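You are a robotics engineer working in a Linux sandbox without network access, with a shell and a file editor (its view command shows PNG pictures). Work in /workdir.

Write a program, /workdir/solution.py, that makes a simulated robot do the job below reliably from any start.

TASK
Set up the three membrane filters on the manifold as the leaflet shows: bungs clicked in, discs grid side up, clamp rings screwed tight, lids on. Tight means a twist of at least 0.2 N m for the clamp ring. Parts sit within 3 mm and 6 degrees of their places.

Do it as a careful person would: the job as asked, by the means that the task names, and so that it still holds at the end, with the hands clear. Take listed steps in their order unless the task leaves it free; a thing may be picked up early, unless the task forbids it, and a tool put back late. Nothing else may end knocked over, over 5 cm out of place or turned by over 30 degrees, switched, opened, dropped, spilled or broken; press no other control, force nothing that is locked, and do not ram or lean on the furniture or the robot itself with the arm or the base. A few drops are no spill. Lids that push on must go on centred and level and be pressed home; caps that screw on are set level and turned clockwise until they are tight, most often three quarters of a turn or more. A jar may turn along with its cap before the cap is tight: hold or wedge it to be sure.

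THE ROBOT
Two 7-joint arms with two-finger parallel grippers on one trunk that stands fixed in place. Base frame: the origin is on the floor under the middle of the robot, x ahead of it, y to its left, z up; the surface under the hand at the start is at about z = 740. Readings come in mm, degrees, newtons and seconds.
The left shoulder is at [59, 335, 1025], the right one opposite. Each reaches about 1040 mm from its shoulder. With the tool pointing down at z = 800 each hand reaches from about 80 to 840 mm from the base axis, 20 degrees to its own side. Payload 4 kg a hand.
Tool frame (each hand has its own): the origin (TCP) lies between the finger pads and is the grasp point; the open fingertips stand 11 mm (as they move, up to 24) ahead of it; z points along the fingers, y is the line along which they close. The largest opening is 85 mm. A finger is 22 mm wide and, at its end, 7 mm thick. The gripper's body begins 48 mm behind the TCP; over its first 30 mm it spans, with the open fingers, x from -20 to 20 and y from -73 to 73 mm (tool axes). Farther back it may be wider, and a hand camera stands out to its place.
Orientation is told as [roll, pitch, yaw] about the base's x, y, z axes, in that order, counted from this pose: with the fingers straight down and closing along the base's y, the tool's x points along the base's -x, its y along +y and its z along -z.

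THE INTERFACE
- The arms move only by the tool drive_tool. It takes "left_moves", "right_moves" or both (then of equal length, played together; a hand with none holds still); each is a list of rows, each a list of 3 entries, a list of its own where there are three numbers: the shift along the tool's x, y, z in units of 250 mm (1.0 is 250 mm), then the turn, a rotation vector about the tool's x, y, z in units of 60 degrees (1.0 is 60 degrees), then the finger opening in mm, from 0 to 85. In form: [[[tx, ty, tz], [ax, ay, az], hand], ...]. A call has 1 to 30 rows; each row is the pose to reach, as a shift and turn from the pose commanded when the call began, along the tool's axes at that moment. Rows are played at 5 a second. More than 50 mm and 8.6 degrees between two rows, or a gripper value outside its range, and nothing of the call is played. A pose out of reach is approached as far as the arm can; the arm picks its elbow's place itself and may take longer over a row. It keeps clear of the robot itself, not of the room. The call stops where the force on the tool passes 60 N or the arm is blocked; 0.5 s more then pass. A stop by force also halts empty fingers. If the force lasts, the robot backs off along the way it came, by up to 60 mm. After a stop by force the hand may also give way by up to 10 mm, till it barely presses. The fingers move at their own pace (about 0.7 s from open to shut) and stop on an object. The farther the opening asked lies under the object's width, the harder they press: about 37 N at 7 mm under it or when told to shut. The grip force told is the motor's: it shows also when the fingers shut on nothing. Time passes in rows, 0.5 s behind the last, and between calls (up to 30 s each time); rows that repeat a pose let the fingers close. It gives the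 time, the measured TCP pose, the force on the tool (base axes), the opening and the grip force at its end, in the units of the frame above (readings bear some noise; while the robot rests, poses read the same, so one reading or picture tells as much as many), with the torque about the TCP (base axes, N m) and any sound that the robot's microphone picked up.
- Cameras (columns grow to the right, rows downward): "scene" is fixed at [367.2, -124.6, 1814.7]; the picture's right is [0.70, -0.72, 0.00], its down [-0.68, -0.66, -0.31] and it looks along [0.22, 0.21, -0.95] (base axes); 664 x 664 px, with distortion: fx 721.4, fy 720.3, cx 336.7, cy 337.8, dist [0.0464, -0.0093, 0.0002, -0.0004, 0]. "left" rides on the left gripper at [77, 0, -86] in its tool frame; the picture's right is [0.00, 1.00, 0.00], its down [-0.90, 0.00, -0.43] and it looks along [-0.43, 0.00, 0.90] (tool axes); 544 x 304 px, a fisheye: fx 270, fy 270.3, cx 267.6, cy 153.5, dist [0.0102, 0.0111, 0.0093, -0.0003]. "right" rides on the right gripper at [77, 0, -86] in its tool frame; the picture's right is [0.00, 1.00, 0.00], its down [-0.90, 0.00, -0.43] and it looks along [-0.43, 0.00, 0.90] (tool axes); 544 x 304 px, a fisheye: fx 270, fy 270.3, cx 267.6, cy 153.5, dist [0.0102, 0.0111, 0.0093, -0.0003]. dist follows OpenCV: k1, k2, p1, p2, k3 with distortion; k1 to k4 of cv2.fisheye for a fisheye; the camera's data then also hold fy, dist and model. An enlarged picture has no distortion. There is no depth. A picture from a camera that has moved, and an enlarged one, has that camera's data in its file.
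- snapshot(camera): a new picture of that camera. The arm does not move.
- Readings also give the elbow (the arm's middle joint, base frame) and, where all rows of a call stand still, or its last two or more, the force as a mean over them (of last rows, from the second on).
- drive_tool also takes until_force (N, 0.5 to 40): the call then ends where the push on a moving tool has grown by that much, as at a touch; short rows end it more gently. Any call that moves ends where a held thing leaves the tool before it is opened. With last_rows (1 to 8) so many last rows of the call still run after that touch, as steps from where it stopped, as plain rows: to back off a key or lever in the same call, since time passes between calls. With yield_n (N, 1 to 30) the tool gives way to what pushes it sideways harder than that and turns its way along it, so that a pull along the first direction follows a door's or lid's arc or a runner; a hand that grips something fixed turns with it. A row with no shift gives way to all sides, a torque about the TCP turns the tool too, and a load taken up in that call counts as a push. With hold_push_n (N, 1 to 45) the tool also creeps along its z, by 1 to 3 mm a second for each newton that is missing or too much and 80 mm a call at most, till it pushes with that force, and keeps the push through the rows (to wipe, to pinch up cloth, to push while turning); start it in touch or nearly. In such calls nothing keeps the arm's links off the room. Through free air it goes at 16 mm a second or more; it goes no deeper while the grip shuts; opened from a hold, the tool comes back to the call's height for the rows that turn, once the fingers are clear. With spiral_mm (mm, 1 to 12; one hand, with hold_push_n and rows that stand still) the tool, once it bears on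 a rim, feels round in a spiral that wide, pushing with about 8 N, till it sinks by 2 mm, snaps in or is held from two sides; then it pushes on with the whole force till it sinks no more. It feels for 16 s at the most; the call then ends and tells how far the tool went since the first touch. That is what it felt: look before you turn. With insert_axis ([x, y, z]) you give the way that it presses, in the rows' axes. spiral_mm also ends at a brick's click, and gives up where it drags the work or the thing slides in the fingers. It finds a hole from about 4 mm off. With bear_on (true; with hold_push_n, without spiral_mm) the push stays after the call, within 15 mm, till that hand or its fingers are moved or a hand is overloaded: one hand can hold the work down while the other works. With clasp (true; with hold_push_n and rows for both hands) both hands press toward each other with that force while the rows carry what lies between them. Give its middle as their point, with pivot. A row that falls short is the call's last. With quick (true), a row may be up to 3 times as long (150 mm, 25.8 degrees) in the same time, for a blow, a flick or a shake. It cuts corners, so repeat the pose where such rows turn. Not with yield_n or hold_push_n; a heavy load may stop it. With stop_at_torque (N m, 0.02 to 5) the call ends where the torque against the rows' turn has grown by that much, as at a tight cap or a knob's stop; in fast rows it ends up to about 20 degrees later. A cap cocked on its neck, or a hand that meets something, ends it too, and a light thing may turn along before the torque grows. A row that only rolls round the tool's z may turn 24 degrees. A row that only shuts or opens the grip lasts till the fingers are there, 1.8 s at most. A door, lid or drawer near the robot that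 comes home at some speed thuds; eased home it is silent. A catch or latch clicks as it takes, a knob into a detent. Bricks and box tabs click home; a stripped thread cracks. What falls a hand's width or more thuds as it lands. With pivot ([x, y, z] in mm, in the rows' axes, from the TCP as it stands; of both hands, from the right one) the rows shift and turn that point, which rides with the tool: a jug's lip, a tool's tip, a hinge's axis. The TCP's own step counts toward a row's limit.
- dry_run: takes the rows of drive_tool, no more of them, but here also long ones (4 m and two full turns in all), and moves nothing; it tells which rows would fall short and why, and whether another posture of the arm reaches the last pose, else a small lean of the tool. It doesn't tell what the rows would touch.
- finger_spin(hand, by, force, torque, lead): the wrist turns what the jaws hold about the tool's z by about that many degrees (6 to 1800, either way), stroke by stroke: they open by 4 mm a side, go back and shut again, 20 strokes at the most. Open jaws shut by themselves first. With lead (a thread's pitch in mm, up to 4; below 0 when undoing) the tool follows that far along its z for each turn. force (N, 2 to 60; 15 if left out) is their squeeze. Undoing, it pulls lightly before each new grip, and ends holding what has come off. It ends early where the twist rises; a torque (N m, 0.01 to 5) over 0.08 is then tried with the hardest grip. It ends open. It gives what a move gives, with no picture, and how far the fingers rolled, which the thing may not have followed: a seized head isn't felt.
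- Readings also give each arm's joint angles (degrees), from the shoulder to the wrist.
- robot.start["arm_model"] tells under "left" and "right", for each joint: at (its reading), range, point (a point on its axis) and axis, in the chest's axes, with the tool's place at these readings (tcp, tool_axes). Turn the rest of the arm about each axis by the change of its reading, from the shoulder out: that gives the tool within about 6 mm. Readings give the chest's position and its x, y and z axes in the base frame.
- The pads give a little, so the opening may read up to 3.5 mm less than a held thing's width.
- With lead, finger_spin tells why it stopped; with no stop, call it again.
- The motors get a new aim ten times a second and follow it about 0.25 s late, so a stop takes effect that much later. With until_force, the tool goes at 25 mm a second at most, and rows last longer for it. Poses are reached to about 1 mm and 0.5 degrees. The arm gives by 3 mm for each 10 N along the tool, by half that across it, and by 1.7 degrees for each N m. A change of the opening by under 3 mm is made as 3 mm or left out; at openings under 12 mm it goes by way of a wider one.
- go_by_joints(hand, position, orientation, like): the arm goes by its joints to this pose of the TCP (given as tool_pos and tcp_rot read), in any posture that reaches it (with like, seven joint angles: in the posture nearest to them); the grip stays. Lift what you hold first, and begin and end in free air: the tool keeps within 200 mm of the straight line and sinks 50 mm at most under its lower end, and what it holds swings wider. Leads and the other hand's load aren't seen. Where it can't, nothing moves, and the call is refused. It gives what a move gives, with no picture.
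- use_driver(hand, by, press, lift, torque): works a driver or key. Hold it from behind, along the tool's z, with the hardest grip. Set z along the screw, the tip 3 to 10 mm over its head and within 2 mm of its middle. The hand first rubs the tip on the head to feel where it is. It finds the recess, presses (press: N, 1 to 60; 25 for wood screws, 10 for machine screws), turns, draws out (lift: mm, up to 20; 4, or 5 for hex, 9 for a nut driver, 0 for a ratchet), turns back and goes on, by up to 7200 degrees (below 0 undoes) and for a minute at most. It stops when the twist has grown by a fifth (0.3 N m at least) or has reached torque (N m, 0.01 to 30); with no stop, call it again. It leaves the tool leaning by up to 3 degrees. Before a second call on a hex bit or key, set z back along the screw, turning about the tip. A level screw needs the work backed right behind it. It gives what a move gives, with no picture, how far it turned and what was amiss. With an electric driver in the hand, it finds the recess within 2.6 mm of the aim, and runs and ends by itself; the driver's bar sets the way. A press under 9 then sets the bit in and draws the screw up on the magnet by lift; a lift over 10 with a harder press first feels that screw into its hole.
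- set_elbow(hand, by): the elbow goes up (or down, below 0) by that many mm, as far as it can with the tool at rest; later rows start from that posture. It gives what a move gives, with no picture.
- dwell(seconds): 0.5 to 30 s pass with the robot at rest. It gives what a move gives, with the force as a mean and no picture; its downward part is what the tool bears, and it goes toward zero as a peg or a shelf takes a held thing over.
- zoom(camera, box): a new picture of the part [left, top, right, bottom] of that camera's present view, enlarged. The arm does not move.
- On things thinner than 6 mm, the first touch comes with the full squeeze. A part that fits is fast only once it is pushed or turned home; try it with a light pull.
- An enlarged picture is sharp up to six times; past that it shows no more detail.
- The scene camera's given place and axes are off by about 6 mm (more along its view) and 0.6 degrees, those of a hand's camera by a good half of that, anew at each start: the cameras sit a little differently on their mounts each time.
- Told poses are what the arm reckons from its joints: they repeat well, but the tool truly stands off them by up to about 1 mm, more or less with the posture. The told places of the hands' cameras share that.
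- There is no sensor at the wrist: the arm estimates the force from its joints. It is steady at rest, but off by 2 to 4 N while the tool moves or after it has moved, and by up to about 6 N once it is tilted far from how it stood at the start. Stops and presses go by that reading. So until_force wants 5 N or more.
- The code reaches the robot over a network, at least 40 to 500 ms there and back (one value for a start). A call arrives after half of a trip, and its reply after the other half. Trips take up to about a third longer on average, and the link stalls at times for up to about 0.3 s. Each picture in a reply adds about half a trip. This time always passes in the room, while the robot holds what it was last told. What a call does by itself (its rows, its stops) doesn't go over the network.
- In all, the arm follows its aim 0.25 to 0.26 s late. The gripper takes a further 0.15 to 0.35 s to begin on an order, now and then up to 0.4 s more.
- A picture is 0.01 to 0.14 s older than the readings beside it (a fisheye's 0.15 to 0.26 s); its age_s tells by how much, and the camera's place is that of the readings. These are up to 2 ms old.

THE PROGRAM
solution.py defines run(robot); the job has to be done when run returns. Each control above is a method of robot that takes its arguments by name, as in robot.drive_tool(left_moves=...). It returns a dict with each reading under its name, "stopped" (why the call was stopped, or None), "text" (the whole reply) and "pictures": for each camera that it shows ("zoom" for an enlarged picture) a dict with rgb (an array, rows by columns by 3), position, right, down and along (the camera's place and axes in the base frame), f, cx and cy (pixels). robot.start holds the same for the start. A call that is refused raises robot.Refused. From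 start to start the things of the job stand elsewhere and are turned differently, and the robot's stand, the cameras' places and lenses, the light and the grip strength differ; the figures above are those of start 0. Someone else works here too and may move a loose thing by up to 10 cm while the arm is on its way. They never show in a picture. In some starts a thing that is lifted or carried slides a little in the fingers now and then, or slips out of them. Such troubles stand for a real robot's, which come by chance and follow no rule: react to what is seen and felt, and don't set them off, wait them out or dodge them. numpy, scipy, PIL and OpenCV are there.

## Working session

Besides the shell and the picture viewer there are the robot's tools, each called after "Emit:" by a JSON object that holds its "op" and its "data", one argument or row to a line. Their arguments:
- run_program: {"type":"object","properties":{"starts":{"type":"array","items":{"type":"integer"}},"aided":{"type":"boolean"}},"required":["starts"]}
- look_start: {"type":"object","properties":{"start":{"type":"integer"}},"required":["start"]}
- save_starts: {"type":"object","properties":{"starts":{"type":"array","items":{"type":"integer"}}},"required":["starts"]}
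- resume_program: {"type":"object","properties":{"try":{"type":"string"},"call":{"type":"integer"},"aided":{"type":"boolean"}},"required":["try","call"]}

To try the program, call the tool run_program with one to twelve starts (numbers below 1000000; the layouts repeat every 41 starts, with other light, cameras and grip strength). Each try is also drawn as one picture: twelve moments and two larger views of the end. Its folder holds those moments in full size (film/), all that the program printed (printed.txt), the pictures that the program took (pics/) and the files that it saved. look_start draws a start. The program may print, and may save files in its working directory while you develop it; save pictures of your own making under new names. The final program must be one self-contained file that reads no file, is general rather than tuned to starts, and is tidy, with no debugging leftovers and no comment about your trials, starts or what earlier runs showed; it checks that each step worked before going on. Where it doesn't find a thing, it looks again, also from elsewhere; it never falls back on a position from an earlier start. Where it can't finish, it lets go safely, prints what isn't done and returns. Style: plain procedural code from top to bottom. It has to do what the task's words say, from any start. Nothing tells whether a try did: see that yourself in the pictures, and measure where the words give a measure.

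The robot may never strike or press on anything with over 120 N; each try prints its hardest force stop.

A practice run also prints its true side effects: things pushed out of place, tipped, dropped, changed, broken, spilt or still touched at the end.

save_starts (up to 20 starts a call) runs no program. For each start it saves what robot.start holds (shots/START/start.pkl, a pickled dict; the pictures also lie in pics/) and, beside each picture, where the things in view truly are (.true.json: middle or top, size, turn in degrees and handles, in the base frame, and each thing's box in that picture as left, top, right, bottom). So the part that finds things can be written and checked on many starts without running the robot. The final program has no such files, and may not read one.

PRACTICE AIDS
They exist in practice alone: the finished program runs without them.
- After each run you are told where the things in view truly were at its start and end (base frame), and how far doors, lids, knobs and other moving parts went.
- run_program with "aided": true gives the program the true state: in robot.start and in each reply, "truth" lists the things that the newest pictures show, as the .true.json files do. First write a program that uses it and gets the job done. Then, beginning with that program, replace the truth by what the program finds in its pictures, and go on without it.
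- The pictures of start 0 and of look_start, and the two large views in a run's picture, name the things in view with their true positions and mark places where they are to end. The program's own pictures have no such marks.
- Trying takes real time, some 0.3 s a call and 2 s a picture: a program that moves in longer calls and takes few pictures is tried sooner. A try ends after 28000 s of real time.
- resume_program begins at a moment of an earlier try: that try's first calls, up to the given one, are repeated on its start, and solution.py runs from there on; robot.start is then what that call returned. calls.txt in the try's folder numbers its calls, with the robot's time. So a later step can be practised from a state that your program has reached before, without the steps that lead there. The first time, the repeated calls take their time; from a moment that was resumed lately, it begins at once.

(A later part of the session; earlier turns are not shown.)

```bash
cd /workdir; cat src/c_vision.py
```

```text
# ---------------------------------------------------------------- cameras and edge models

def camera(view):
    """The camera's place and axes, corrected for the error of its mount."""
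    told = Rotation.from_matrix(np.array([view["right"], view["down"], view["along"]]).T).as_matrix()
    error = mount[view["hand"]]
    return view["position"] + told @ error[:3], told @ turn(error[3:], 1)


def project(view, points):
    eye, axes = camera(view)
    c = (points - eye) @ axes
    if view.get("model") == "fisheye":
        off = np.hypot(c[..., 0], c[..., 1]) + 1e-9
        theta = np.arctan2(off, c[..., 2])
        scale = theta * np.polyval([*view["dist"][::-1], 1], theta**2) / off
    else:
        scale = 1 / np.maximum(c[..., 2], 1)
    return c[..., :2] * scale[..., None] * [view["f"], view.get("fy", view["f"])] + [view["cx"], view["cy"]]


def finger_blocks(opening):
    """Boxes in the tool's frame that hide things from the hand's camera."""
    gap, tip = opening / 2, fingertip(opening)
    blocks = [((-11.5, gap + 1, tip - 40), (11.5, gap + 11, tip + 0.5)), ((-20, gap, -70), (20, gap + 32, tip - 36))]
    return blocks + [((a[0], -b[1], a[2]), (b[0], -a[1], b[2])) for a, b in blocks]


def look(robot, hand, part=None, margin=0.0):
    """A picture from the hand's camera: all of it, or enlarged round a part."""
    place, spin = pose(hand)
    blocks = finger_blocks(now[hand + "_opening"])
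    extras = {"hand": hand, "joints": joints(hand), "tool": (place, spin), "blocks": blocks}
    if part:
        view = {**lens[hand], **extras, "position": place + spin @ lens[hand]["position"]}
        view.update({name: spin @ lens[hand][name] for name in ("right", "down", "along")})
        pixels = project(view, skin(part))
        half = np.ptp(pixels, axis=0).max() / 2 + margin * view["f"] / np.linalg.norm(middle(part) - view["position"])
        size = np.array(view["rgb"].shape[1::-1])
        half = min(half, size[1] / 2)
        centre = np.clip((pixels.min(0) + pixels.max(0)) / 2, half, size - half)
        box = [int(edge) for edge in (*(centre - half), *(centre + half))]
        return {**robot.zoom(camera=hand, box=box)["pictures"]["zoom"], **extras}
    if hand in held:
        blocks.append((skin(held[hand]).min(0), skin(held[hand]).max(0)))
    return {**robot.snapshot(camera=hand)["pictures"][hand], **extras}


def in_sight(view, points, margin=0.0):
    pixels, border = project(view, points), 4 + 2.5 * margin
    seen = ((pixels > border) & (pixels < np.array(view["rgb"].shape[1::-1]) - 1 - border)).all(1)
    seen &= points[:, 2] > view.get("hidden_below", 0)
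    place, spin = view["tool"]
    start = (points - place) @ spin
    way = (camera(view)[0] - place) @ spin - start + 1e-6
    for low, high in view["blocks"]:
        a, b = (np.subtract(low, margin) - start) / way, (np.add(high, margin) - start) / way
        seen &= np.maximum(np.minimum(a, b).max(1), 0) > np.minimum(np.maximum(a, b).min(1), 1)
    return seen


def outline(part, eye, spacing):
    """Points and tangents of those edges of the part that it doesn't hide from the eye itself."""
    kind, axis = part["kind"], part["axis"]
    side = unit(np.cross(axis, eye - part["base"] + 1e-3))
    axes = np.array([np.cross(side, axis), side, axis])
    eye = axes @ (eye - part["base"])
    points, tangents = [], []
    for radius, z in RIMS[kind]:
        a = np.linspace(0, 2 * np.pi, int(2 * np.pi * radius / spacing) + 1, endpoint=False)
        points.append(np.c_[radius * np.cos(a), radius * np.sin(a), 0 * a + z])
        tangents.append(np.c_[-np.sin(a), np.cos(a), 0 * a])
    for _, radius, low, high in TUBES[kind]:
        if eye[0] > 2 * radius:
            a, pitch = np.arccos(radius / eye[0]), spacing * np.linalg.norm(eye) / eye[0]
            for z in np.arange(low + pitch / 2, high - 1, pitch):
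                points.append([(radius * np.cos(a), s * radius * np.sin(a), z) for s in (-1, 1)])
                tangents.append([UP, UP])
    points, tangents = np.vstack(points), np.vstack(tangents)
    way = eye - points + 1e-6
    nearest = -(points[:, :2] * way[:, :2]).sum(1) / (way[:, :2]**2).sum(1)
    seen = np.ones(len(points), bool)
    for inner, outer, low, high in TUBES[kind]:
        ends = np.clip(np.sort((np.array([low + 0.1, high - 0.1]) - points[:, 2:]) / way[:, 2:], 1), 0, 1)
        along = np.c_[ends, np.clip(nearest, ends[:, 0], ends[:, 1])]
        off = np.linalg.norm(points[:, None, :2] + along[..., None] * way[:, None, :2], axis=2)
        seen &= (ends[:, 0] == ends[:, 1]) | (off.min(1) > outer - 0.15) | (off.max(1) < inner + 0.15)
    return part["base"] + points[seen] @ axes, tangents[seen] @ axes


def trace(view, part, spacing, unhidden=True):
    """The outline's points, their pixels and their normals in the picture."""
    points, tangents = outline(part, camera(view)[0], spacing)
    if view.get("squash"):
        closing = view["tool"][1][:, 1]
        points = points - view["squash"] * np.outer((points - middle(part)) @ closing, closing)
    if unhidden:
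        seen = in_sight(view, points)
        points, tangents = points[seen], tangents[seen]
    pixels = project(view, points)
    return points, pixels, unit(project(view, points + 0.1 * tangents) - pixels)[:, ::-1] * [1, -1]


def sample(image, pixels):
    pixels = pixels.astype(np.float32)
    return cv2.remap(image, pixels[..., 0], pixels[..., 1], cv2.INTER_LINEAR)


def log_image(view, blur):
    return cv2.GaussianBlur(np.log(view["rgb"].astype(np.float32) + 20), (0, 0), blur)


def edge_field(view, blur):
    """The direction of each pixel's edge as a doubled angle, near unit length on clear edges."""
    if ("field", blur) not in view:
        image = log_image(view, blur)
        gx, gy = cv2.Sobel(image, -1, 1, 0), cv2.Sobel(image, -1, 0, 1)
        xx, yy, xy = (gx * gx).sum(2), (gy * gy).sum(2), (gx * gy).sum(2)
        total = xx + yy + 3 * np.median(xx + yy) + (0.25 / blur)**2
        view["field", blur] = np.dstack([(xx - yy) / total, 2 * xy / total])
    return view["field", blur]


def match(view, part, shifts, blur, spacing, unhidden=True):
    """How well the outline lies on the picture's edges (1 at best) for each small shift of the part."""
    points, pixels, normals = trace(view, part, spacing, unhidden)
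    if len(points) < 12:
        return np.zeros(len(shifts))
    slides = project(view, points.mean(0) + shifts) - project(view, points.mean(0))
    field = sample(edge_field(view, blur), pixels + slides[:, None])
    doubled = np.c_[normals[:, 0]**2 - normals[:, 1]**2, 2 * normals[:, 0] * normals[:, 1]]
    return field.reshape(len(shifts), -1) @ doubled.ravel() / len(points)


def edge_offsets(view, pixels, normals, reach):
    """Pixels from each point to the likeliest edge along its normal, and how clear that edge is."""
    if "smooth" not in view:
        view["smooth"] = cv2.GaussianBlur(view["rgb"].astype(np.float32), (0, 0), 0.9)
    steps = np.arange(-reach - 2, reach + 2.1, 0.5)
    line = pixels[:, None] + steps[:, None] * normals[:, None]
    beside = (normals[:, ::-1] * [1, -1])[:, None]
    colour = sum(sample(view["smooth"], line + k * beside) for k in (-1.5, 0, 1.5)) / 3
    slope = np.linalg.norm(colour[:, 4:] - colour[:, :-4], axis=2) / (np.sqrt(colour[:, 2:-2].mean(2)) + 2)
    steps, inner = steps[3:-3], slope[:, 1:-1]
    merit = ((inner >= slope[:, :-2]) & (inner > slope[:, 2:])) * np.sqrt(inner) * np.exp(-(steps / reach)**2)
    best, rows = merit.argmax(1), np.arange(len(pixels))
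    a, b, c = (slope[rows, best + k] for k in range(3))
    offsets = steps[best] + np.clip(0.25 * (a - c) / (a - 2 * b + c - 1e-6), -0.5, 0.5)
    return offsets, (merit.max(1) > 0) * b**2 / (b**2 + 0.5)


def fit(view, part, tilt, rise):
    """Pulls the outline onto the edges, within about tilt and rise; gives the part and the share that fits."""
    kind, axis = part["kind"], part["axis"]
    across = frame(axis).T[:2]
    prior = np.diag(np.array([5, 5, rise, np.radians(tilt), np.radians(tilt)])**-2)
    top, total = part["base"] + axis * HEIGHT[kind], np.zeros(5)
    for reach in (5, 4, 3, 3, 2.5, 2.5):
        points, pixels, normals = trace(view, make_part(kind, top - axis * HEIGHT[kind], axis), 1.2)
        if len(points) < 30:
            return part, 0.0
        misses, clear = edge_offsets(view, pixels, normals, reach)
        moves = [*np.eye(3), *(np.cross(a, points - top) for a in across)]
        rows = np.stack([((project(view, points + m / 1e3) - pixels) * normals).sum(1) * 1e3 for m in moves], 1)
        step = np.zeros(5)
        for width in reach / np.array([1.5, 2, 3, 3]):
            weighted = rows.T * clear / (1 + ((misses - rows @ step) / width)**2)**2 / 8
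            step = np.linalg.solve(weighted @ rows + prior, weighted @ misses - prior @ total)
        total, top = total + step, top + step[:3]
        axis = Rotation.from_rotvec(step[3:] @ across).apply(axis)
    fits = clear * (np.abs(misses - rows @ step) < 1.2)
    # One straight edge is no evidence: the outline has to fit in every direction.
    weakest = eigvalsh(normals.T * fits @ normals, normals.T @ normals + np.eye(2))[0]
    return make_part(kind, top - axis * HEIGHT[kind], axis), float(min(fits.mean(), 2 * weakest))


def search(view, part, span, tilt, hinges, level):
    """The best fit, and its share, from a coarse and a fine scan of places and of tilts about the hinges."""
    kind, centre = part["kind"], middle(part)
    axes = [part["axis"]] + [turn(hinge, a) @ part["axis"] for hinge in hinges
                             for a in np.arange(-tilt, tilt + 1, 6) if a]
    guesses = [make_part(kind, centre - axis * HEIGHT[kind] / 2, axis) for axis in axes]
    across = np.eye(3) if level else frame(unit(centre - camera(view)[0])).T
    for reach, step, deep, blur in ((span, 1.0, 4, 3.0), (1.6, 0.32, 1.5, 1.3)):
        line = np.arange(-reach, reach + 0.01, step)
        layers = 0 if level else reach // deep
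        shifts, depths = grid(line, line) @ across, np.arange(-layers, layers + 1) * deep
        tried = []
        for guess, depth in product(guesses, depths):
            placed = moved(guess, depth * across[2], np.eye(3))
            scores = match(view, placed, shifts, blur, 2.5)
            tried.append((scores.max(), moved(placed, shifts[scores.argmax()], np.eye(3))))
        guesses = [guess for _, guess in sorted(tried, key=lambda entry: -entry[0])[:4]]
    return max((fit(view, guess, tilt, 0.35 if level else 5.0) for guess in guesses), key=lambda entry: entry[1])


def all_hinges(part):
    return list(turn(part["axis"], np.arange(0, 180, 45)) @ frame(part["axis"])[:, 0])


def locate(view, part, span, tilt, hinges=(), level=False):
    """Finds the part within span of where it should be (with level, at its height), tilted about any hinge."""
    found, share = search(view, part, span, tilt, hinges, level)
    if hinges and share < 0.6:
        again = search(view, found, 5, 6, all_hinges(found), level)
        found, share = max((found, share), again, key=lambda entry: entry[1])
    return {**found, "share": share} if share > 0.33 else None


def locate_fallen(view, part, span):
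    """Finds a part that lies on the table within span of this one, whichever way it is turned."""
    line = np.arange(-span, span + 0.01, 2.0)
    shifts, tried = grid(line, line), []
    for way in ways_to_rest(part["kind"], range(-90, 91, 15), 15):
        way = placed_over(way, middle(part))
        scores = match(view, way, shifts, 7.0, 4)
        tried.append((scores.max(), moved(way, shifts[scores.argmax()], np.eye(3))))
    tried.sort(key=lambda entry: -entry[0])
    fits = [locate(view, way, 4, 12, all_hinges(way)) for _, way in tried[:4]]
    return max((seen for seen in fits if seen and seen["share"] > 0.45), key=lambda seen: seen["share"], default=None)


def has_its_colour(views, part):
    """Whether the part's patch in the pictures has its kind's colour, or is as light or dark as it should be."""
    tones = []
    for view in views:
        pixels = trace(view, part, 4, False)[1]
        inside, around = np.zeros((2, *view["rgb"].shape[:2]), np.uint8)
        for mask, scale, value in ((inside, 0.99, 1), (around, 1.6, 1), (around, 1.2, 0)):
            corners = np.round(pixels.mean(0) + (pixels - pixels.mean(0)) * scale).astype(np.int32)
            cv2.fillConvexPoly(mask, cv2.convexHull(corners), value)
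        own, ground = view["rgb"][inside > 0] + 1.0, view["rgb"][around > 0] + 1.0
        if min(len(own), len(ground)) > 20:
            tint = np.clip(3 * np.median(ground / ground.sum(1, keepdims=True), 0), 0.88, 1.12)
            r, g, b = (own / tint / (own / tint).sum(1, keepdims=True)).T
            tones.append([np.mean((r - g > 0.15) & (g - b < 0.1)), np.mean(b - r > 0.15),
                          np.mean((r - b > 0.1) & (g - b > 0.06)), np.median(own) / np.median(ground)])
    if not tones:
        return False
    red, blue, amber, light = np.median(tones, 0)
    plain = max(red, blue, amber) < 0.3
    return {"bung": red > 0.4, "ring": blue > 0.3, "funnel": amber > 0.11, "lid": plain and light < 0.8,
            "holder": plain and light > 0.85, "disc": plain and light > 0.65}[part["kind"]]


def shows_grid(view, disc):
    """Whether the face of the disc that is turned to the camera has lines on it."""
    line = np.arange(-11, 11, 0.2)
    face = middle(disc) + (grid(line, line) + 3 * UP * np.sign(disc["axis"][2])) @ frame(disc["axis"]).T
    light = sample(view["rgb"].astype(np.float32).mean(2), project(view, face).reshape(len(line), -1, 2))
    return np.mean(light < 0.85 * cv2.dilate(cv2.blur(light, (3, 3)), np.ones((9, 9)))) > 0.1
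```

```bash
cd /workdir; cat src/e_grasp.py
```

```text
# ---------------------------------------------------------------- taking parts

LEANS = (0, 12, -14, 24, -28, 35, -42, 45)
STEEP_LEANS = (60, -60, 75, -75, 90, -90)
ROLLS = np.arange(0, 360, 15.0)

# The part already in place on which each kind is lined up.
GUIDE = {"bung": "socket", "holder": "bung", "disc": "holder", "funnel": "holder", "ring": "funnel", "lid": "funnel"}


def top_of(part):
    return skin(part)[:, 2].max()


def flipped(part):
    return make_part(part["kind"], part["base"] + HEIGHT[part["kind"]] * part["axis"], -part["axis"])


def forget(part):
    world["parts"] = [p for p in world["parts"] if p is not part]


def holds(hand):
    return now[hand + "_finger_force"] > 4 and now[hand + "_opening"] > asked[hand] + 0.5


def best_of(narrow, wide):
    """The fit of a wider search only where it is clearly better."""
    return wide if wide and (not narrow or wide["share"] > narrow["share"] + 0.06) else narrow


def rests(seen):
    """Marks a fit down by how far it would be sunk into the table or, unless it is a disc, above it."""
    if seen:
        gap = skin(seen)[:, 2].min() - TABLE
        seen["share"] -= 0.015 * np.clip(max(-gap - 2, gap - 6 - DISC_BAR * (seen["kind"] == "disc")), 0, 10)
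    return seen


def on_its_bar(part):
    return part["kind"] == "disc" and abs(part["base"][2] - TABLE - DISC_BAR) < 4 and part["axis"][2] > 0.99


def study(robot, hand, part):
    """An enlarged picture of the part, taken at rest."""
    glide(robot, hand)
    return look(robot, hand, part, 18)


def find_loose(robot, hand, part, span):
    """Measures a loose part; one that may have fallen is also tried in the other ways that it could lie."""
    kind, view = part["kind"], study(robot, hand, part)
    seen = rests(locate(view, part, span, 1))
    fallen = kind in world["dropped"] or abs(part["axis"][2]) < 0.999
    if not seen or seen["share"] < 0.5 or fallen and not on_its_bar(seen):
        seen = best_of(seen, rests(locate(view, part, span, 30, all_hinges(part))))
        if kind != "disc" or not seen:
            seen = best_of(seen, rests(locate_fallen(view, part, span + 10)))
    if not seen or not has_its_colour([view], seen):
        return None
    if on_its_bar(seen):
        seen = locate(view, make_part("disc", [*seen["base"][:2], TABLE + DISC_BAR]), 3, 0.5, level=True) or seen
    if kind == "disc" and shows_grid(view, seen) != (seen["axis"][2] > 0):
        seen = flipped(seen)
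    ray, sunk = camera(view)[0] - middle(seen), max(TABLE - 1 - skin(seen)[:, 2].min(), 0)
    return {**seen, "base": seen["base"] + sunk * ray / ray[2]}


def grasps(part, end, lean, rolls=ROLLS):
    """Tool places and axes, rolled about the part's axis, that take it by its top (end 0) or underside (end 1)."""
    width, _, level = GRIP[part["kind"]][end]
    sign, corner = 1 - 2 * end, np.clip(-lean / 2.5, -7, 7)
    level += sign * (11 - abs(corner)) * abs(np.sin(np.radians(lean)))
    spins = frame(sign * part["axis"]) @ attitude(rolls, lean)
    inset = max(abs(lean) - 45, 0) / 5
    return part["base"] + level * part["axis"] - spins @ [corner, 0, fingertip(width) - inset], spins


def nearest_grasp(hand, part, end, lean):
    places, spins = grasps(part, end, lean, np.arange(0, 360, 1.0))
    nearest = (spins * aim[hand][1]).sum((1, 2)).argmax()
    return places[nearest], spins[nearest]


def tips_level(places, spins, opening):
    """Height of the lowest corner of the fingertips."""
    return (places[..., 2] + spins[..., 2, 2] * fingertip(opening)
            - 11 * np.abs(spins[..., 2, 0]) - (opening / 2 + 7) * np.abs(spins[..., 2, 1]))


def deliveries(hand, load, stack):
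    """Postures, with their costs, that hold the load upright above and beside its place, both in view."""
    kind, guide = load["kind"], GUIDE[load["kind"]]
    spins = turn(UP, ROLLS) @ frame(load["axis"]).T
    seats = seated(kind, stack)["base"] - spins @ load["base"]
    above = seats + (SEAT[guide] + HEIGHT[guide] + 28 - SEAT[kind]) * UP
    sight = spins[0] @ (load["base"] - lens[hand]["position"])
    aside = max(RADIUS[kind] + RADIUS[guide] - 28 * np.hypot(*sight[:2]) / max(-sight[2], 1), 0)
    beside = above - aside * unit(spins[:, :, 0] * [1, 1, 0])
    return rate(hand, [beside, above, seats], spins, GRIP[kind][0][0] + 10, load, stack["place"])


def delivery_cost(hand, kind, lean, stack):
    part = seated(kind, stack)
    places, spins = grasps(part, 0, lean)
    return deliveries(hand, relative(part, places[0], spins[0]), stack)[1].min() + abs(lean) / 8


def plan_grasp(part, stack, hands):
    """The hand, the end, the lean and the posture above the part with which it is best taken, or None."""
    best, lies_flat = (90, None), part["kind"] == "disc" and top_of(part) < TABLE + DISC_BAR + 2
    ways = [(0, lean) for lean in LEANS] + [(1, lean) for lean in LEANS + STEEP_LEANS]
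    for (end, lean), hand in product(ways, hands):
        across = middle(part)[1] * (1 if hand == "right" else -1)
        extra = 25 * end + abs(lean) * (0.5 if lies_flat else 0.05) + np.interp(across, (-50, 100, 400), (0, 1, 16))
        if extra + abs(lean) / 8 < best[0]:
            places, spins = grasps(part, end, lean)
            width = GRIP[part["kind"]][end][0]
            tips = tips_level(places, spins, width)
            rise = np.outer(max(top_of(part) + 45, TABLE + 90) - tips, UP)
            q, cost = rate(hand, [places + rise, places + rise / 2, places], spins, width + 14, skip=middle(part))
            cost += extra + 60 * np.abs(spins[:, 2, 1]) + np.where((tips > TABLE - 1) & (spins[:, 2, 2] < 0), 0, np.inf)
            if cost.min() < best[0]:
                cost += abs(lean) / 8 if end else delivery_cost(hand, part["kind"], lean, stack)
                best = min(best, (cost.min(), (hand, end, lean, q[cost.argmin()])), key=lambda entry: entry[0])
    return best[1]


def inspect(robot, hand, part, span):
    """Measures a loose part anew, if need be from two places; gives how far it was off and askew, or None."""
    seen = find_loose(robot, hand, part, span)
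    if not seen:
        step_aside(robot, hand)
        seen = find_loose(robot, hand, part, 14)
    if not seen:
        forget(part)
        world["phantoms"].append(part)
        return None
    shift, tilt = np.linalg.norm(middle(seen) - middle(part)), angle(seen["axis"], part["axis"])
    part.update(seen)
    return shift, tilt


def is_there(robot, part):
    """Looks at a doubtful find from high above, before a hand goes down beside other things for it."""
    if part["axis"][2] > 0.99 or part.get("score", 1) > 0.85:
        return True
    return park(robot, "right") and travel(robot, "left", part["seen_from"]) and inspect(robot, "left", part, 14)


def reach_for(robot, part, stack):
    """Brings the open fingers just above the part, measured from there; gives the hand, end and lean, or None."""
    hands = list(HANDS)
    for _ in range(5):
        plan = plan_grasp(part, stack, hands)
        if not plan:
            return None
        hand, end, lean, q = plan
        width = GRIP[part["kind"]][end][0]
        park(robot, other(hand))
        set_fingers(robot, hand, width + 14)
        if not travel(robot, hand, q):
            hands.remove(hand)
            continue
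        for span in (14, 6, 6):
            change = inspect(robot, hand, part, span)
            if not change:
                return None
            shift, tilt = change
            place, spin = nearest_grasp(hand, part, end, lean)
            q = inverse(hand, place[None], spin, joints(hand))[0]
            cramped = room_gaps(hand, q, asked[hand], skip=middle(part))[:, 1:].min() < 3
            if shift > 9 or tilt > (3 if cramped else 10):
                break
            above = max(top_of(part), TABLE + STAND_HEIGHT) + 6
            settle(robot, hand, place + (above - tips_level(place, spin, width)) * UP, spin)
            if span < 14 and shift < 3.5:
                return hand, end, lean
    return None


def close_on(robot, hand, part, end):
    """Closes the fingers; gives whether they hold something as wide as the part."""
    width, opening, _ = GRIP[part["kind"]][end]
    set_fingers(robot, hand, opening)
    if holds(hand) and abs(now[hand + "_opening"] - width) < 3.5:
        held[hand] = relative(part, *pose(hand))
        held[hand]["base"][1] -= middle(held[hand])[1]
        return True
    set_fingers(robot, hand, width + 14)
    return False


def let_go(robot, hand):
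    held.pop(hand, None)
    set_fingers(robot, hand, min(round(now[hand + "_opening"]) + 10, 85))


def pick_up(robot, part, stack):
    """Lifts the part, from another side where a finger lands on something; gives the hand and the end, or None."""
    for _ in range(4):
        reached = reach_for(robot, part, stack)
        if not reached:
            return None
        hand, end, lean = reached
        place, spin = nearest_grasp(hand, part, end, lean)
        blocked = feel_along(robot, hand, place, -UP, (4, 0), 8) > 2.5
        if blocked:
            tips = [pose(hand)[0] + spin @ [0, s * (asked[hand] / 2 + 4), fingertip(asked[hand])] for s in (-1, 1)]
            world["bumps"] += [(tip, np.eye(3), (3, 3, 1)) for tip in tips]
        elif close_on(robot, hand, part, end):
            forget(part)
            world["taken"] = middle(part), spin
        follow(robot, hand, [(aim[hand][0] + lift * UP, spin) for lift in (6, 16, 30, 50, 75)])
        if hand in held:
            return hand, end
    return None


def plan_handover(giver, stack):
    """Postures for both hands, the taker's lean and the part as it will then be held out, or None."""
    taker, load, best = other(giver), held[giver], (60, None)
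    onward = {lean: delivery_cost(taker, load["kind"], lean, stack) for lean in LEANS}
    for before, heading, rise in grid((140, 60), (-25, 0, 25), (0, 30)):
        axis = turn(UP, heading) @ (turn(AHEAD, rise) @ LEFT * [1, 1 if taker == "left" else -1, 1])
        part = make_part(load["kind"], (world["stacks"][1]["place"][0] - before, -30, TABLE + 260), axis)
        offers = frame(axis) @ turn(UP, ROLLS) @ frame(load["axis"]).T
        places = part["base"] - offers @ load["base"]
        q_give, giving = rate(giver, [places, places - 70 * offers[:, :, 2]], offers, asked[giver] + 14, load)
        for lean in sorted(onward, key=onward.get)[:2]:
            places, spins = grasps(part, 0, lean)
            opening = GRIP[load["kind"]][0][0] + 14
            q_take, taking = rate(taker, [places + 60 * axis, places], spins, opening)
            cost = giving[:, None] + taking + onward[lean] + 50 * np.abs(offers[:, :, 1] @ spins[:, :, 1].T)
            i, j = np.unravel_index(cost.argmin(), cost.shape)
            if cost[i, j] < best[0]:
                q_near = inverse(taker, places[[j]], spins[[j]], q_take[j])[0]
                if arm_gap(taker, q_near, opening, q_give[i], asked[giver] + 4)[0] > 2:
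                    best = (cost[i, j], (q_give[i], q_take[j], lean))
    return best[1]


def hand_over(robot, giver, stack):
    """Passes a part that was taken by its underside to the other hand, which takes it by its top."""
    taker, plan = other(giver), plan_handover(giver, stack)
    if not plan:
        return False
    q_give, q_take, lean = plan
    set_fingers(robot, taker, GRIP[held[giver]["kind"]][0][0] + 14)
    if not (travel(robot, giver, q_give) and travel(robot, taker, q_take)):
        return False
    part = moved(held[giver], *pose(giver))
    for distance in (35, 22):
        view = study(robot, taker, part)
        part = best_of(locate(view, part, 8, 4), locate(view, part, 14, 24, [pose(giver)[1][:, 1]]))
        if not part or not holds(giver):
            return False
        place, spin = nearest_grasp(taker, part, 0, lean)
        settle(robot, taker, place + (distance + 0.3 * HEIGHT[part["kind"]]) * part["axis"], spin)
    if feel_along(robot, taker, place, -part["axis"], (8, 3, 0), 7) > 2 or not close_on(robot, taker, part, 0):
        move_by(robot, taker, 70 * part["axis"], step=20)
        return False
    let_go(robot, giver)
    move_by(robot, giver, -80 * aim[giver][1][:, 2], step=20)
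    return park(robot, giver)


def lower(robot, hand):
    """Takes the hand and its load straight down as far as there is room."""
    place, spin = aim[hand]
    places = place - np.outer(np.arange(0, 400, 4), UP)
    q, slack = inverse(hand, places, spin, joints(hand))
    free = (slack > 0) & (room_gaps(hand, q, asked[hand] + 10, held[hand]).min(1) > 0)
    feel_along(robot, hand, places[max(free.argmin() - 1, 0)], -UP, (0,), 6)


def put_back(robot, hand):
    """Sets whatever the hand still carries down where it was taken from, or else right below, and lets go."""
    load, (spot, spin) = held[hand], world["taken"]
    world["dropped"].add(load["kind"])
    if holds(hand):
        park(robot, other(hand))
        spins = turn(UP, ROLLS) @ spin
        lowest = (skin(load) @ spin.T)[:, 2].min()
        places = np.array([*spot[:2], TABLE - lowest]) - spins @ middle(load) * [1, 1, 0]
        q, cost = rate(hand, [places + 90 * UP, places + 4 * UP], spins, asked[hand] + 14, load)
        if np.isfinite(cost.min()) and travel(robot, hand, q[cost.argmin()]):
            feel_along(robot, hand, places[cost.argmin()], -UP, (40, 10, -8), 6)
        elif holds(hand):
            lower(robot, hand)
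        let_go(robot, hand)
        move_by(robot, hand, 80 * UP, step=20)
    else:
        let_go(robot, hand)
```

```bash
cd /workdir; cat src/f_build.py; cat fake.py
```

```text
# ---------------------------------------------------------------- building the stacks

def measure_load(robot, hand):
    """Measures how the part sits in the fingers; gives by how many degrees it is off upright, or None."""
    load = moved(held[hand], *pose(hand))
    view, soft = study(robot, hand, load), load["kind"] == "bung"
    view["squash"] = 0.04 * soft
    seen = best_of(locate(view, load, 5, 4), locate(view, load, 14, 30, [pose(hand)[1][:, 1]]))
    if not seen or not holds(hand):
        return None
    if soft:
        # Squeezed rubber looks farther off than it is: take the distance at which it has only slid down.
        ray, pinched = unit(middle(seen) - camera(view)[0]), [p["base"] + 21 * p["axis"] for p in (load, seen)]
        weighted = ray * [25, 25, 1]
        farther = weighted @ (pinched[0] - pinched[1]) / (weighted @ ray)
        seen = moved(seen, np.clip(farther, -6, 3) * ray, np.eye(3))
    held[hand] = relative(seen, *pose(hand))
    return angle(seen["axis"], UP)


def measure_stack(robot, hand, kind, stack):
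    """Measures the stack's place by one of its parts; gives whether that was seen."""
    view = look(robot, hand, seated(kind, stack), 18)
    seen = locate(view, seated(kind, stack), 8, 0.5, level=True)
    if not seen or seen["share"] < 0.4:
        return False
    if kind == "disc" and not shows_grid(view, seen) or kind == "lid" and not has_its_colour([view], seen):
        return False
    stack["place"] = (seen["base"] + HEIGHT[kind] * seen["axis"]) * [1, 1, 0]
    return True


def hover(robot, stack, opening, height):
    """Takes an empty hand's fingertips to this height over the stack; gives the hand and that pose, or None."""
    leans, rolls, _ = grid((0, 12, 24, 35), ROLLS).T
    spins, leaning = attitude(rolls, leans), (leans > 0)[:, None]
    tips = stack["place"] + height * UP - 9 * leaning * unit(spins[:, :, 0] * [1, 1, 0])
    places = tips - spins[:, :, 2] * fingertip(opening) + 11 * leaning * spins[:, :, 0]
    choices = []
    for hand in HANDS:
        q, cost = rate(hand, [places + 30 * UP, places], spins, opening, skip=stack["place"])
        cost += leans / 6 + np.abs(q - joints(hand)).max(1) / 30
        choices.append((cost.min(), hand, cost.argmin(), q[cost.argmin()]))
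    for cost, hand, best, q in sorted(choices):
        if np.isfinite(cost) and park(robot, other(hand)):
            set_fingers(robot, hand, opening)
            if travel(robot, hand, q):
                return hand, places[best], spins[best]
    return None


def sits_right(robot, hand, kind, stack):
    """Looks whether the part is in its place, if need be twice, and notes it; one that is askew counts as loose."""
    wanted, askew = seated(kind, stack), []
    set_fingers(robot, hand, 70)
    for again in (False, True):
        if again:
            step_aside(robot, hand)
        view = study(robot, hand, wanted)
        if kind == "disc":
            view["hidden_below"] = top_of(seated("holder", stack)) + 0.5
        for span, tilt, hinges in ((4, 2, []), (14, 30, all_hinges(wanted))):
            seen = locate(view, wanted, span, tilt, hinges, level=kind == "disc" and not hinges)
            if not seen or kind == "disc" and not shows_grid(view, seen):
                continue
            if not (seen["share"] > 0.42 if kind == "ring" else has_its_colour([view], seen)):
                continue
            off = middle(seen) - middle(wanted)
            if np.hypot(*off[:2]) < 2.2 and abs(off[2]) < 2.5 and angle(seen["axis"], UP) < 3:
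                stack.update(has=stack["has"] + [kind], fast=kind not in ("bung", "ring"))
                return True
            askew += [seen] * (seen["share"] > 0.45)
    world["parts"] += sorted(askew, key=lambda part: part["share"])[-1:]
    return False


def review(robot, stack):
    """Looks at the stack from above: notes the next part if it is there, and strikes off those that are not."""
    coming = list(ORDER[len(stack["has"]):][:1]) * stack["fast"]
    over = hover(robot, stack, 70, max(top_of(seated(kind, stack)) for kind in stack["has"] + coming) + 10)
    if not over or coming and sits_right(robot, over[0], coming[0], stack):
        return
    glide(robot, over[0])
    for kind in stack["has"][::-1]:
        if kind != "ring" and measure_stack(robot, over[0], kind, stack):
            kept = ORDER.index(kind) + 1 + (kind == "funnel")
            stack.update(fast=stack["fast"] or kept < len(stack["has"]), has=stack["has"][:kept])
            return


def wriggle_in(robot, hand, seat, entry):
    """Twists the held bung to and fro past the socket's rim, so that the rubber slides; gives whether it is in."""
    spin = aim[hand][1]
    base = spin @ held[hand]["base"]
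    twists = turn(UP, 12 * np.sin(np.linspace(0, 4 * np.pi, 17)))
    places = seat + base - twists @ base + np.outer(np.linspace(entry + 3, entry - 7, 17), UP)
    if feel_along(robot, hand, places[0], -UP, (0,), 6) > 2:
        return False
    if follow(robot, hand, list(zip(places, twists @ spin)), until_force=8):
        aim[hand] = aim[hand][0], pose(hand)[1]
        glide(robot, hand, spin=spin)
    return feel_along(robot, hand, seat, -UP, (-4,), 6) < 4.5 or not holds(hand)


def feel_in(robot, hand, seat, entry):
    """Lowers the held part onto its seat, a little to another side each time it catches; gives whether it is in."""
    kind = held[hand]["kind"]
    slack = {"holder": 5, "disc": 5.5, "funnel": 1.2, "ring": 47, "lid": 2.5}[kind]
    left = 49 if kind == "ring" else entry
    for aside in (np.zeros(3), *turn(UP, np.array([180, 60, 300, 120, 0, 240])) @ AHEAD):
        left = feel_along(robot, hand, seat + aside, -UP, (left + 4, -4), 6)
        if left < slack or not holds(hand):
            return True
        if left > entry + 2:
            break
        move_by(robot, hand, 4 * UP, step=4)
    return False


def deliver(robot, hand, stack):
    """Lines the held part up with its place, feels it in and lets go; gives whether it got that far."""
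    kind = held[hand]["kind"]
    guide = GUIDE[kind]
    entry = top_of(seated(guide, stack)) - SEAT[kind]
    unseen = 0
    for attempt in range(8):
        q, cost = deliveries(hand, held[hand], stack)
        cost += np.abs(q - joints(hand)).max(1) / 200 + min(attempt, 2) * np.cos(np.radians(ROLLS - 100 * attempt))
        if unseen > 3 or not np.isfinite(cost.min()):
            return False
        arrived = travel(robot, hand, q[cost.argmin()])
        tilt = measure_load(robot, hand) if holds(hand) else None
        if not holds(hand):
            return False
        if not arrived or tilt is None or tilt > 6:
            continue
        if not measure_stack(robot, hand, guide, stack):
            unseen += 1
            if unseen == 2:
                survey(robot)
            continue
        spin = pose(hand)[1]
        spin = towards(spin @ held[hand]["axis"], UP) @ spin
        seat = seated(kind, stack)["base"] - spin @ held[hand]["base"]
        if not settle(robot, hand, seat + (entry + 18) * UP, spin):
            continue
        if (wriggle_in if kind == "bung" else feel_in)(robot, hand, seat, entry):
            let_go(robot, hand)
            clear = max(top_of(seated(k, stack)) for k in (kind, guide)) + 25
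            move_by(robot, hand, (clear - tips_level(*pose(hand), asked[hand])) * UP, step=15)
            return True
        glide(robot, hand, seat + (entry + 28) * UP, step=10)
    return False


def clicked(stack):
    return any(apart(place, stack["place"]) < 40 for place in world["snaps"])


def click_in(robot, stack):
    """Presses the bung with the shut fingertips, harder and harder; gives whether it was heard to snap in."""
    over = not clicked(stack) and hover(robot, stack, 0, top_of(seated("bung", stack)))
    if over:
        hand, place, spin = over
        settle(robot, hand, place + 12 * UP, spin)
        idle = now[hand + "_wrist_force"][2]
        if abs(feel_along(robot, hand, place, -UP, (5, -5), 6)) < 4:
            for _ in range(12):
                push = now[hand + "_wrist_force"][2] - idle
                if clicked(stack) or push > 52 or move_by(robot, hand, -np.clip((54 - push) / 4, 1.5, 7) * UP, step=3):
                    break
        move_by(robot, hand, 55 * UP, step=12)
    return clicked(stack)


def sits_on(part, stack):
    return apart(middle(part), stack["place"]) < 25


def fetch(robot, kind, stack):
    """One attempt to bring a part of this kind to the stack; gives the hand that set it down there, or None."""
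    parts = [part for part in world["parts"] if part["kind"] == kind]
    if not parts:
        return None
    parts = [part for part in parts if sits_on(part, stack)] or parts
    part = min(parts, key=lambda p: apart(middle(p), stack["place"]) + 300 * times_listed(p, world["tried"]))
    world["tried"].append(dict(part))
    hand, end = is_there(robot, part) and pick_up(robot, part, stack) or (None, 0)
    if hand and end:
        hand = other(hand) if holds(hand) and hand_over(robot, hand, stack) else None
    if hand and holds(hand) and deliver(robot, hand, stack):
        return hand
    for hand in list(held):
        put_back(robot, hand)
    return None


def add_part(robot, kind, stack):
    """Puts a part of this kind in its place, looking over the table and the stack again after each mishap."""
    for attempt in range(7):
        hand = fetch(robot, kind, stack)
        if hand and sits_right(robot, hand, kind, stack):
            return
        if not any(part["kind"] == kind and sits_on(part, stack) for part in world["parts"]):
            survey(robot, attempt)
            review(robot, stack)
        if len(stack["has"]) != ORDER.index(kind):
            return


def plan_screwing(stack):
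    """The hand that turns, its poses along a stroke, and postures from which both hands come in, or None."""
    centre, best = stack["place"], (np.inf, None)
    sides = attitude(np.arange(105, 256, 15.0), 82)
    sites = centre + (SEAT["holder"] + 30) * UP - 13 * unit(sides[:, :, 2] * [1, 1, 0])
    for turner in HANDS:
        q_out, steadying = rate(other(turner), [sites - 70 * sides[:, :, 2], sites], sides, 56, skip=centre)
        q_in = inverse(other(turner), sites, sides, q_out)[0]
        for lean in (0, 10, 18, 26, 34):
            spins = attitude(np.arange(400, -41, -8.0), lean)
            pad = np.array([np.clip(-lean / 2.5, -7, 7), 0, fingertip(58)])
            level = SEAT["funnel"] + HEIGHT["funnel"] - 42.7 - pad[2] / np.cos(np.radians(lean))
            places = centre + level * UP - spins @ pad
            q_above, turning = rate(turner, [places + 85 * UP, places], spins, 66, skip=centre)
            q = inverse(turner, places, spins, q_above)[0]
            smooth = np.r_[np.abs(np.diff(q, axis=0)).max(1) < 25, False]
            for side in np.flatnonzero(steadying < 25):
                cost = turning + crowding(arm_gap(turner, q, 66, q_in[side], 44) + 3) / 2 + np.where(smooth, 0, np.inf)
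                for rows in (16, 13, 10, 8, 6, 4):
                    worst = np.lib.stride_tricks.sliding_window_view(cost, rows + 1).max(1)
                    first, total = worst.argmin(), worst.min() + steadying[side] + lean / 4 + 100 / rows
                    if total < best[0]:
                        stroke = list(zip(places, spins))[first:first + rows + 1]
                        best = (total, (turner, stroke, q_above[first], q_out[side], sites[side]))
    return best[1]


def squeeze(robot, hand, opening, force):
    """Grips something that is fixed, at least this hard, and gives way until it doesn't push it sideways."""
    before = np.array(now[hand + "_wrist_force"])
    set_fingers(robot, hand, opening)
    for _ in range(2):
        if now[hand + "_finger_force"] < force:
            set_fingers(robot, hand, asked[hand] - 3)
    closing = aim[hand][1][:, 1]
    sideways = (now[hand + "_wrist_force"] - before) @ closing
    if abs(sideways) > 4:
        move_by(robot, hand, np.clip(sideways / 5, -2.5, 2.5) * closing)
    return holds(hand)


def twist(turner, stack):
    """The clockwise twist on the ring in N m, as the mean of what both hands feel."""
    felt = [now[hand + "_ft_torque"][2] + np.cross(pose(hand)[0] - stack["place"], now[hand + "_wrist_force"])[2] / 1000
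            for hand in (turner, other(turner))]
    return (felt[0] - felt[1]) / 2


def turn_ring(robot, turner, stroke, stack):
    """Turns the ring stroke by stroke, in the end with a harder grip; gives whether it came to resist firmly."""
    opening = 53
    for turned in range(0, 2300, 8 * (len(stroke) - 1)):
        if not squeeze(robot, turner, opening, 19 if turned < 1250 else 30):
            return False
        opening, give = asked[turner], aim[turner][0] - stroke[0][0]
        stopped = follow(robot, turner, [(place + give - 0.055 * row * UP, spin)
                                         for row, (place, spin) in enumerate(stroke[1:], 1)])
        loaded = twist(turner, stack)
        set_fingers(robot, turner, 66)
        if stopped or loaded - twist(turner, stack) > 0.42:
            return not stopped
        if follow(robot, turner, [(place + UP, spin) for place, spin in stroke[::-1]]):
            return False
    return False


def screw_ring(robot, stack):
    """One hand holds the filter holder still while the other screws the ring down; gives whether it is tight."""
    plan = plan_screwing(stack)
    if not plan:
        return False
    turner, stroke, q_above, q_out, site = plan
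    steady, planned, firm = other(turner), stack["place"], False
    set_fingers(robot, turner, 66)
    set_fingers(robot, steady, 56)
    park(robot, turner)
    if not (travel(robot, steady, q_out) and travel(robot, turner, q_above)):
        return False
    glide(robot, turner)
    if not measure_stack(robot, turner, "funnel", stack):
        park_both(robot, turner)
        survey(robot)
        review(robot, stack)
        return False
    shift = stack["place"] - planned
    stroke = [(place + shift, spin) for place, spin in stroke]
    outside, facing = aim[steady]
    if feel_along(robot, steady, site + shift, facing[:, 2], (45, 0), 8) < 3 and squeeze(robot, steady, 34, 24):
        settle(robot, turner, stroke[0][0] + 70 * UP, stroke[0][1])
        if feel_along(robot, turner, stroke[0][0], -UP, (1,), 8) < 3.5:
            firm = turn_ring(robot, turner, stroke, stack)
        set_fingers(robot, turner, 66)
        move_by(robot, turner, 85 * UP, step=15)
    set_fingers(robot, steady, 56)
    glide(robot, steady, outside, step=15)
    down = moved(seated("ring", stack), -8 * UP, np.eye(3))
    seen = locate(study(robot, turner, down), down, 10, 2)
    park_both(robot, turner)
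    return bool(firm and seen and middle(seen)[2] < middle(down)[2] + 3 and angle(seen["axis"], UP) < 4)


def build(robot):
    """Goes through the leaflet's steps, each for all the stacks that are ready for it."""
    for before, kind in zip(ORDER, ORDER[1:]):
        fasten = click_in if kind == "bung" else screw_ring
        for stack in world["stacks"]:
            if stack["has"][-1] == before and stack["fast"]:
                add_part(robot, kind, stack)
            for _ in range(3):
                if stack["has"][-1] == kind and not stack["fast"] and fasten(robot, stack):
                    stack["fast"] = True


def withdraw(robot):
    """Lets go of everything and takes both hands out of the way."""
    for hand in HANDS:
        if hand in held:
            put_back(robot, hand)
        elif holds(hand):
            let_go(robot, hand)
            move_by(robot, hand, -85 * aim[hand][1][:, 2], step=15)
    park_both(robot, "left")


def still_to_do():
    undone = [] if world["stacks"] else ["the manifold wasn't found"]
    for name, stack in zip(("left", "middle", "right"), world["stacks"]):
        undone += [f"{name} filter: {stack['has'][-1]} not fast"] * (not stack["fast"])
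        undone += [f"{name} filter: no {kind}" for kind in ORDER if kind not in stack["has"]]
    return undone


def run(robot):
    read_robot(robot.start)
    try:
        if get_bearings(robot):
            for _ in range(3):
                build(robot)
                for stack in world["stacks"]:
                    review(robot, stack)
                if not still_to_do():
                    break
    except robot.Refused as refusal:
        print("Stopped by a refused move:", refusal)
    withdraw(robot)
    print("Not done: " + "; ".join(still_to_do()) if still_to_do() else "All three filters are set up.")
from lib import *
import time,sys
class Refused(Exception): pass
class Fake:
    Refused=Refused
    def __init__(s): s.t=0; s.legs=0; s.bad=[]
    def setq(s,hand,q):
        P,R,_,_=forward(hand,q[None]); return {hand+'_joint angles':list(q),hand+'_tool_pos':list(P[0]),hand+'_tcp_rot':list(Rotation.from_matrix(R[0]@FINGERS_DOWN).as_euler('xyz',degrees=True))}
    def drive_tool(s,**k):
        hand='left' if 'left_moves' in k else 'right'; rows=k[hand+'_moves']; p,R=aim[hand]; q=joints(hand); text=''
        for t,a,o in rows:
            q2,sl=inverse(hand,(p+R@np.array(t)*250)[None],R@turn(np.array(a),60),q)
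            if sl[0]<-50 or np.abs(q2[0]-q).max()>40: s.bad.append(('jump',hand,sl[0].round(),np.abs(q2[0]-q).max().round()))
            q=q2[0]
        s.t+=0.2*len(rows)+0.7
        W={o_:w for g in GRIP.values() for w,o_,_ in g}; W.update({53:58.4,34:39.6 if 'ring' in world['stacks'][0]['has'] else 37})
        return {**s.setq(hand,q),hand+'_opening':W.get(o,o),hand+'_finger_force':25*(o in W),'text':text,'stopped':None}
    def go_by_joints(s,hand,position,orientation,like):
        s.t+=1.5+np.abs(np.array(like)-joints(hand)).max()/40; s.legs+=1
        return {**s.setq(hand,np.array(like)),'text':'','stopped':None}
import lib
G=lib.__dict__
G['look']=lambda *a,**k:{}
G['camera']=lambda v:(np.array([600,100,2000.]),np.eye(3))
G['locate']=lambda view,part,*a,**k:{**make_part(part['kind'],part['base'],part['axis']),'share':0.8}
G['has_its_colour']=lambda *a:True
G['shows_grid']=lambda v,d:d['axis'][2]>0
G['survey']=lambda r:LOG.append('SURVEY')
_tw=[0]
def _twist(*a): _tw[0]+=1; return _tw[0]%2
G['twist']=_twist
LOG=[]
def wrap(n,f):
    g=G[n]
    def w(*a,**k):
        t=time.time(); r=g(*a,**k); m=f(a,r,time.time()-t)
        if m: LOG.append(m)
        return r
    G[n]=w
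wrap('find_route',lambda a,r,t:(f'NOROUTE{a[2]}:{a[0][0]}{pose(a[0])[0].round()}>{forward(a[0],a[1][None])[0][0].round()}({t:.0f}s)' if not r else f'via{len(r[1])-1}({t:.0f}s)' if len(r[1])>1 else ''))
wrap('plan_grasp',lambda a,r,t:f"{a[0]['kind'][0]}:"+(f"{r[0][0].upper()}{r[2]}{'v' if r[1] else ''}" if r else 'NONE'))
wrap('hand_over',lambda a,r,t:f'HO={int(r)}')
wrap('plan_handover',lambda a,r,t:'' if r else 'NOHOPLAN')
wrap('deliver',lambda a,r,t:'' if r else 'NODELIVER')
wrap('hover',lambda a,r,t:'' if r else 'NOHOVER')
wrap('screw_ring',lambda a,r,t:f'screw={int(r)}')
_ci=G['click_in']
def _click(robot,stack): _ci(robot,stack); return True
G['click_in']=_click
def setup(s):
    d=D(s); read_robot(d['start']); world.update(pickle.load(open(f'/tmp/w{s}.pkl','rb'))); r=Fake()
    for h in HANDS: now.update(r.setq(h,arms[h]['rest'])); aim[h]=pose(h)
    LOG.clear(); return r
if __name__=='__main__':
  for s in map(int,sys.argv[1:]):
    r=setup(s); t0=time.time()
    build(r)
    for st in world['stacks']: review(r,st)
    withdraw(r)
    print(s,' '.join(LOG),still_to_do(),'legs',r.legs,'t',round(r.t),'cpu',round(time.time()-t0),r.bad,flush=True)
```

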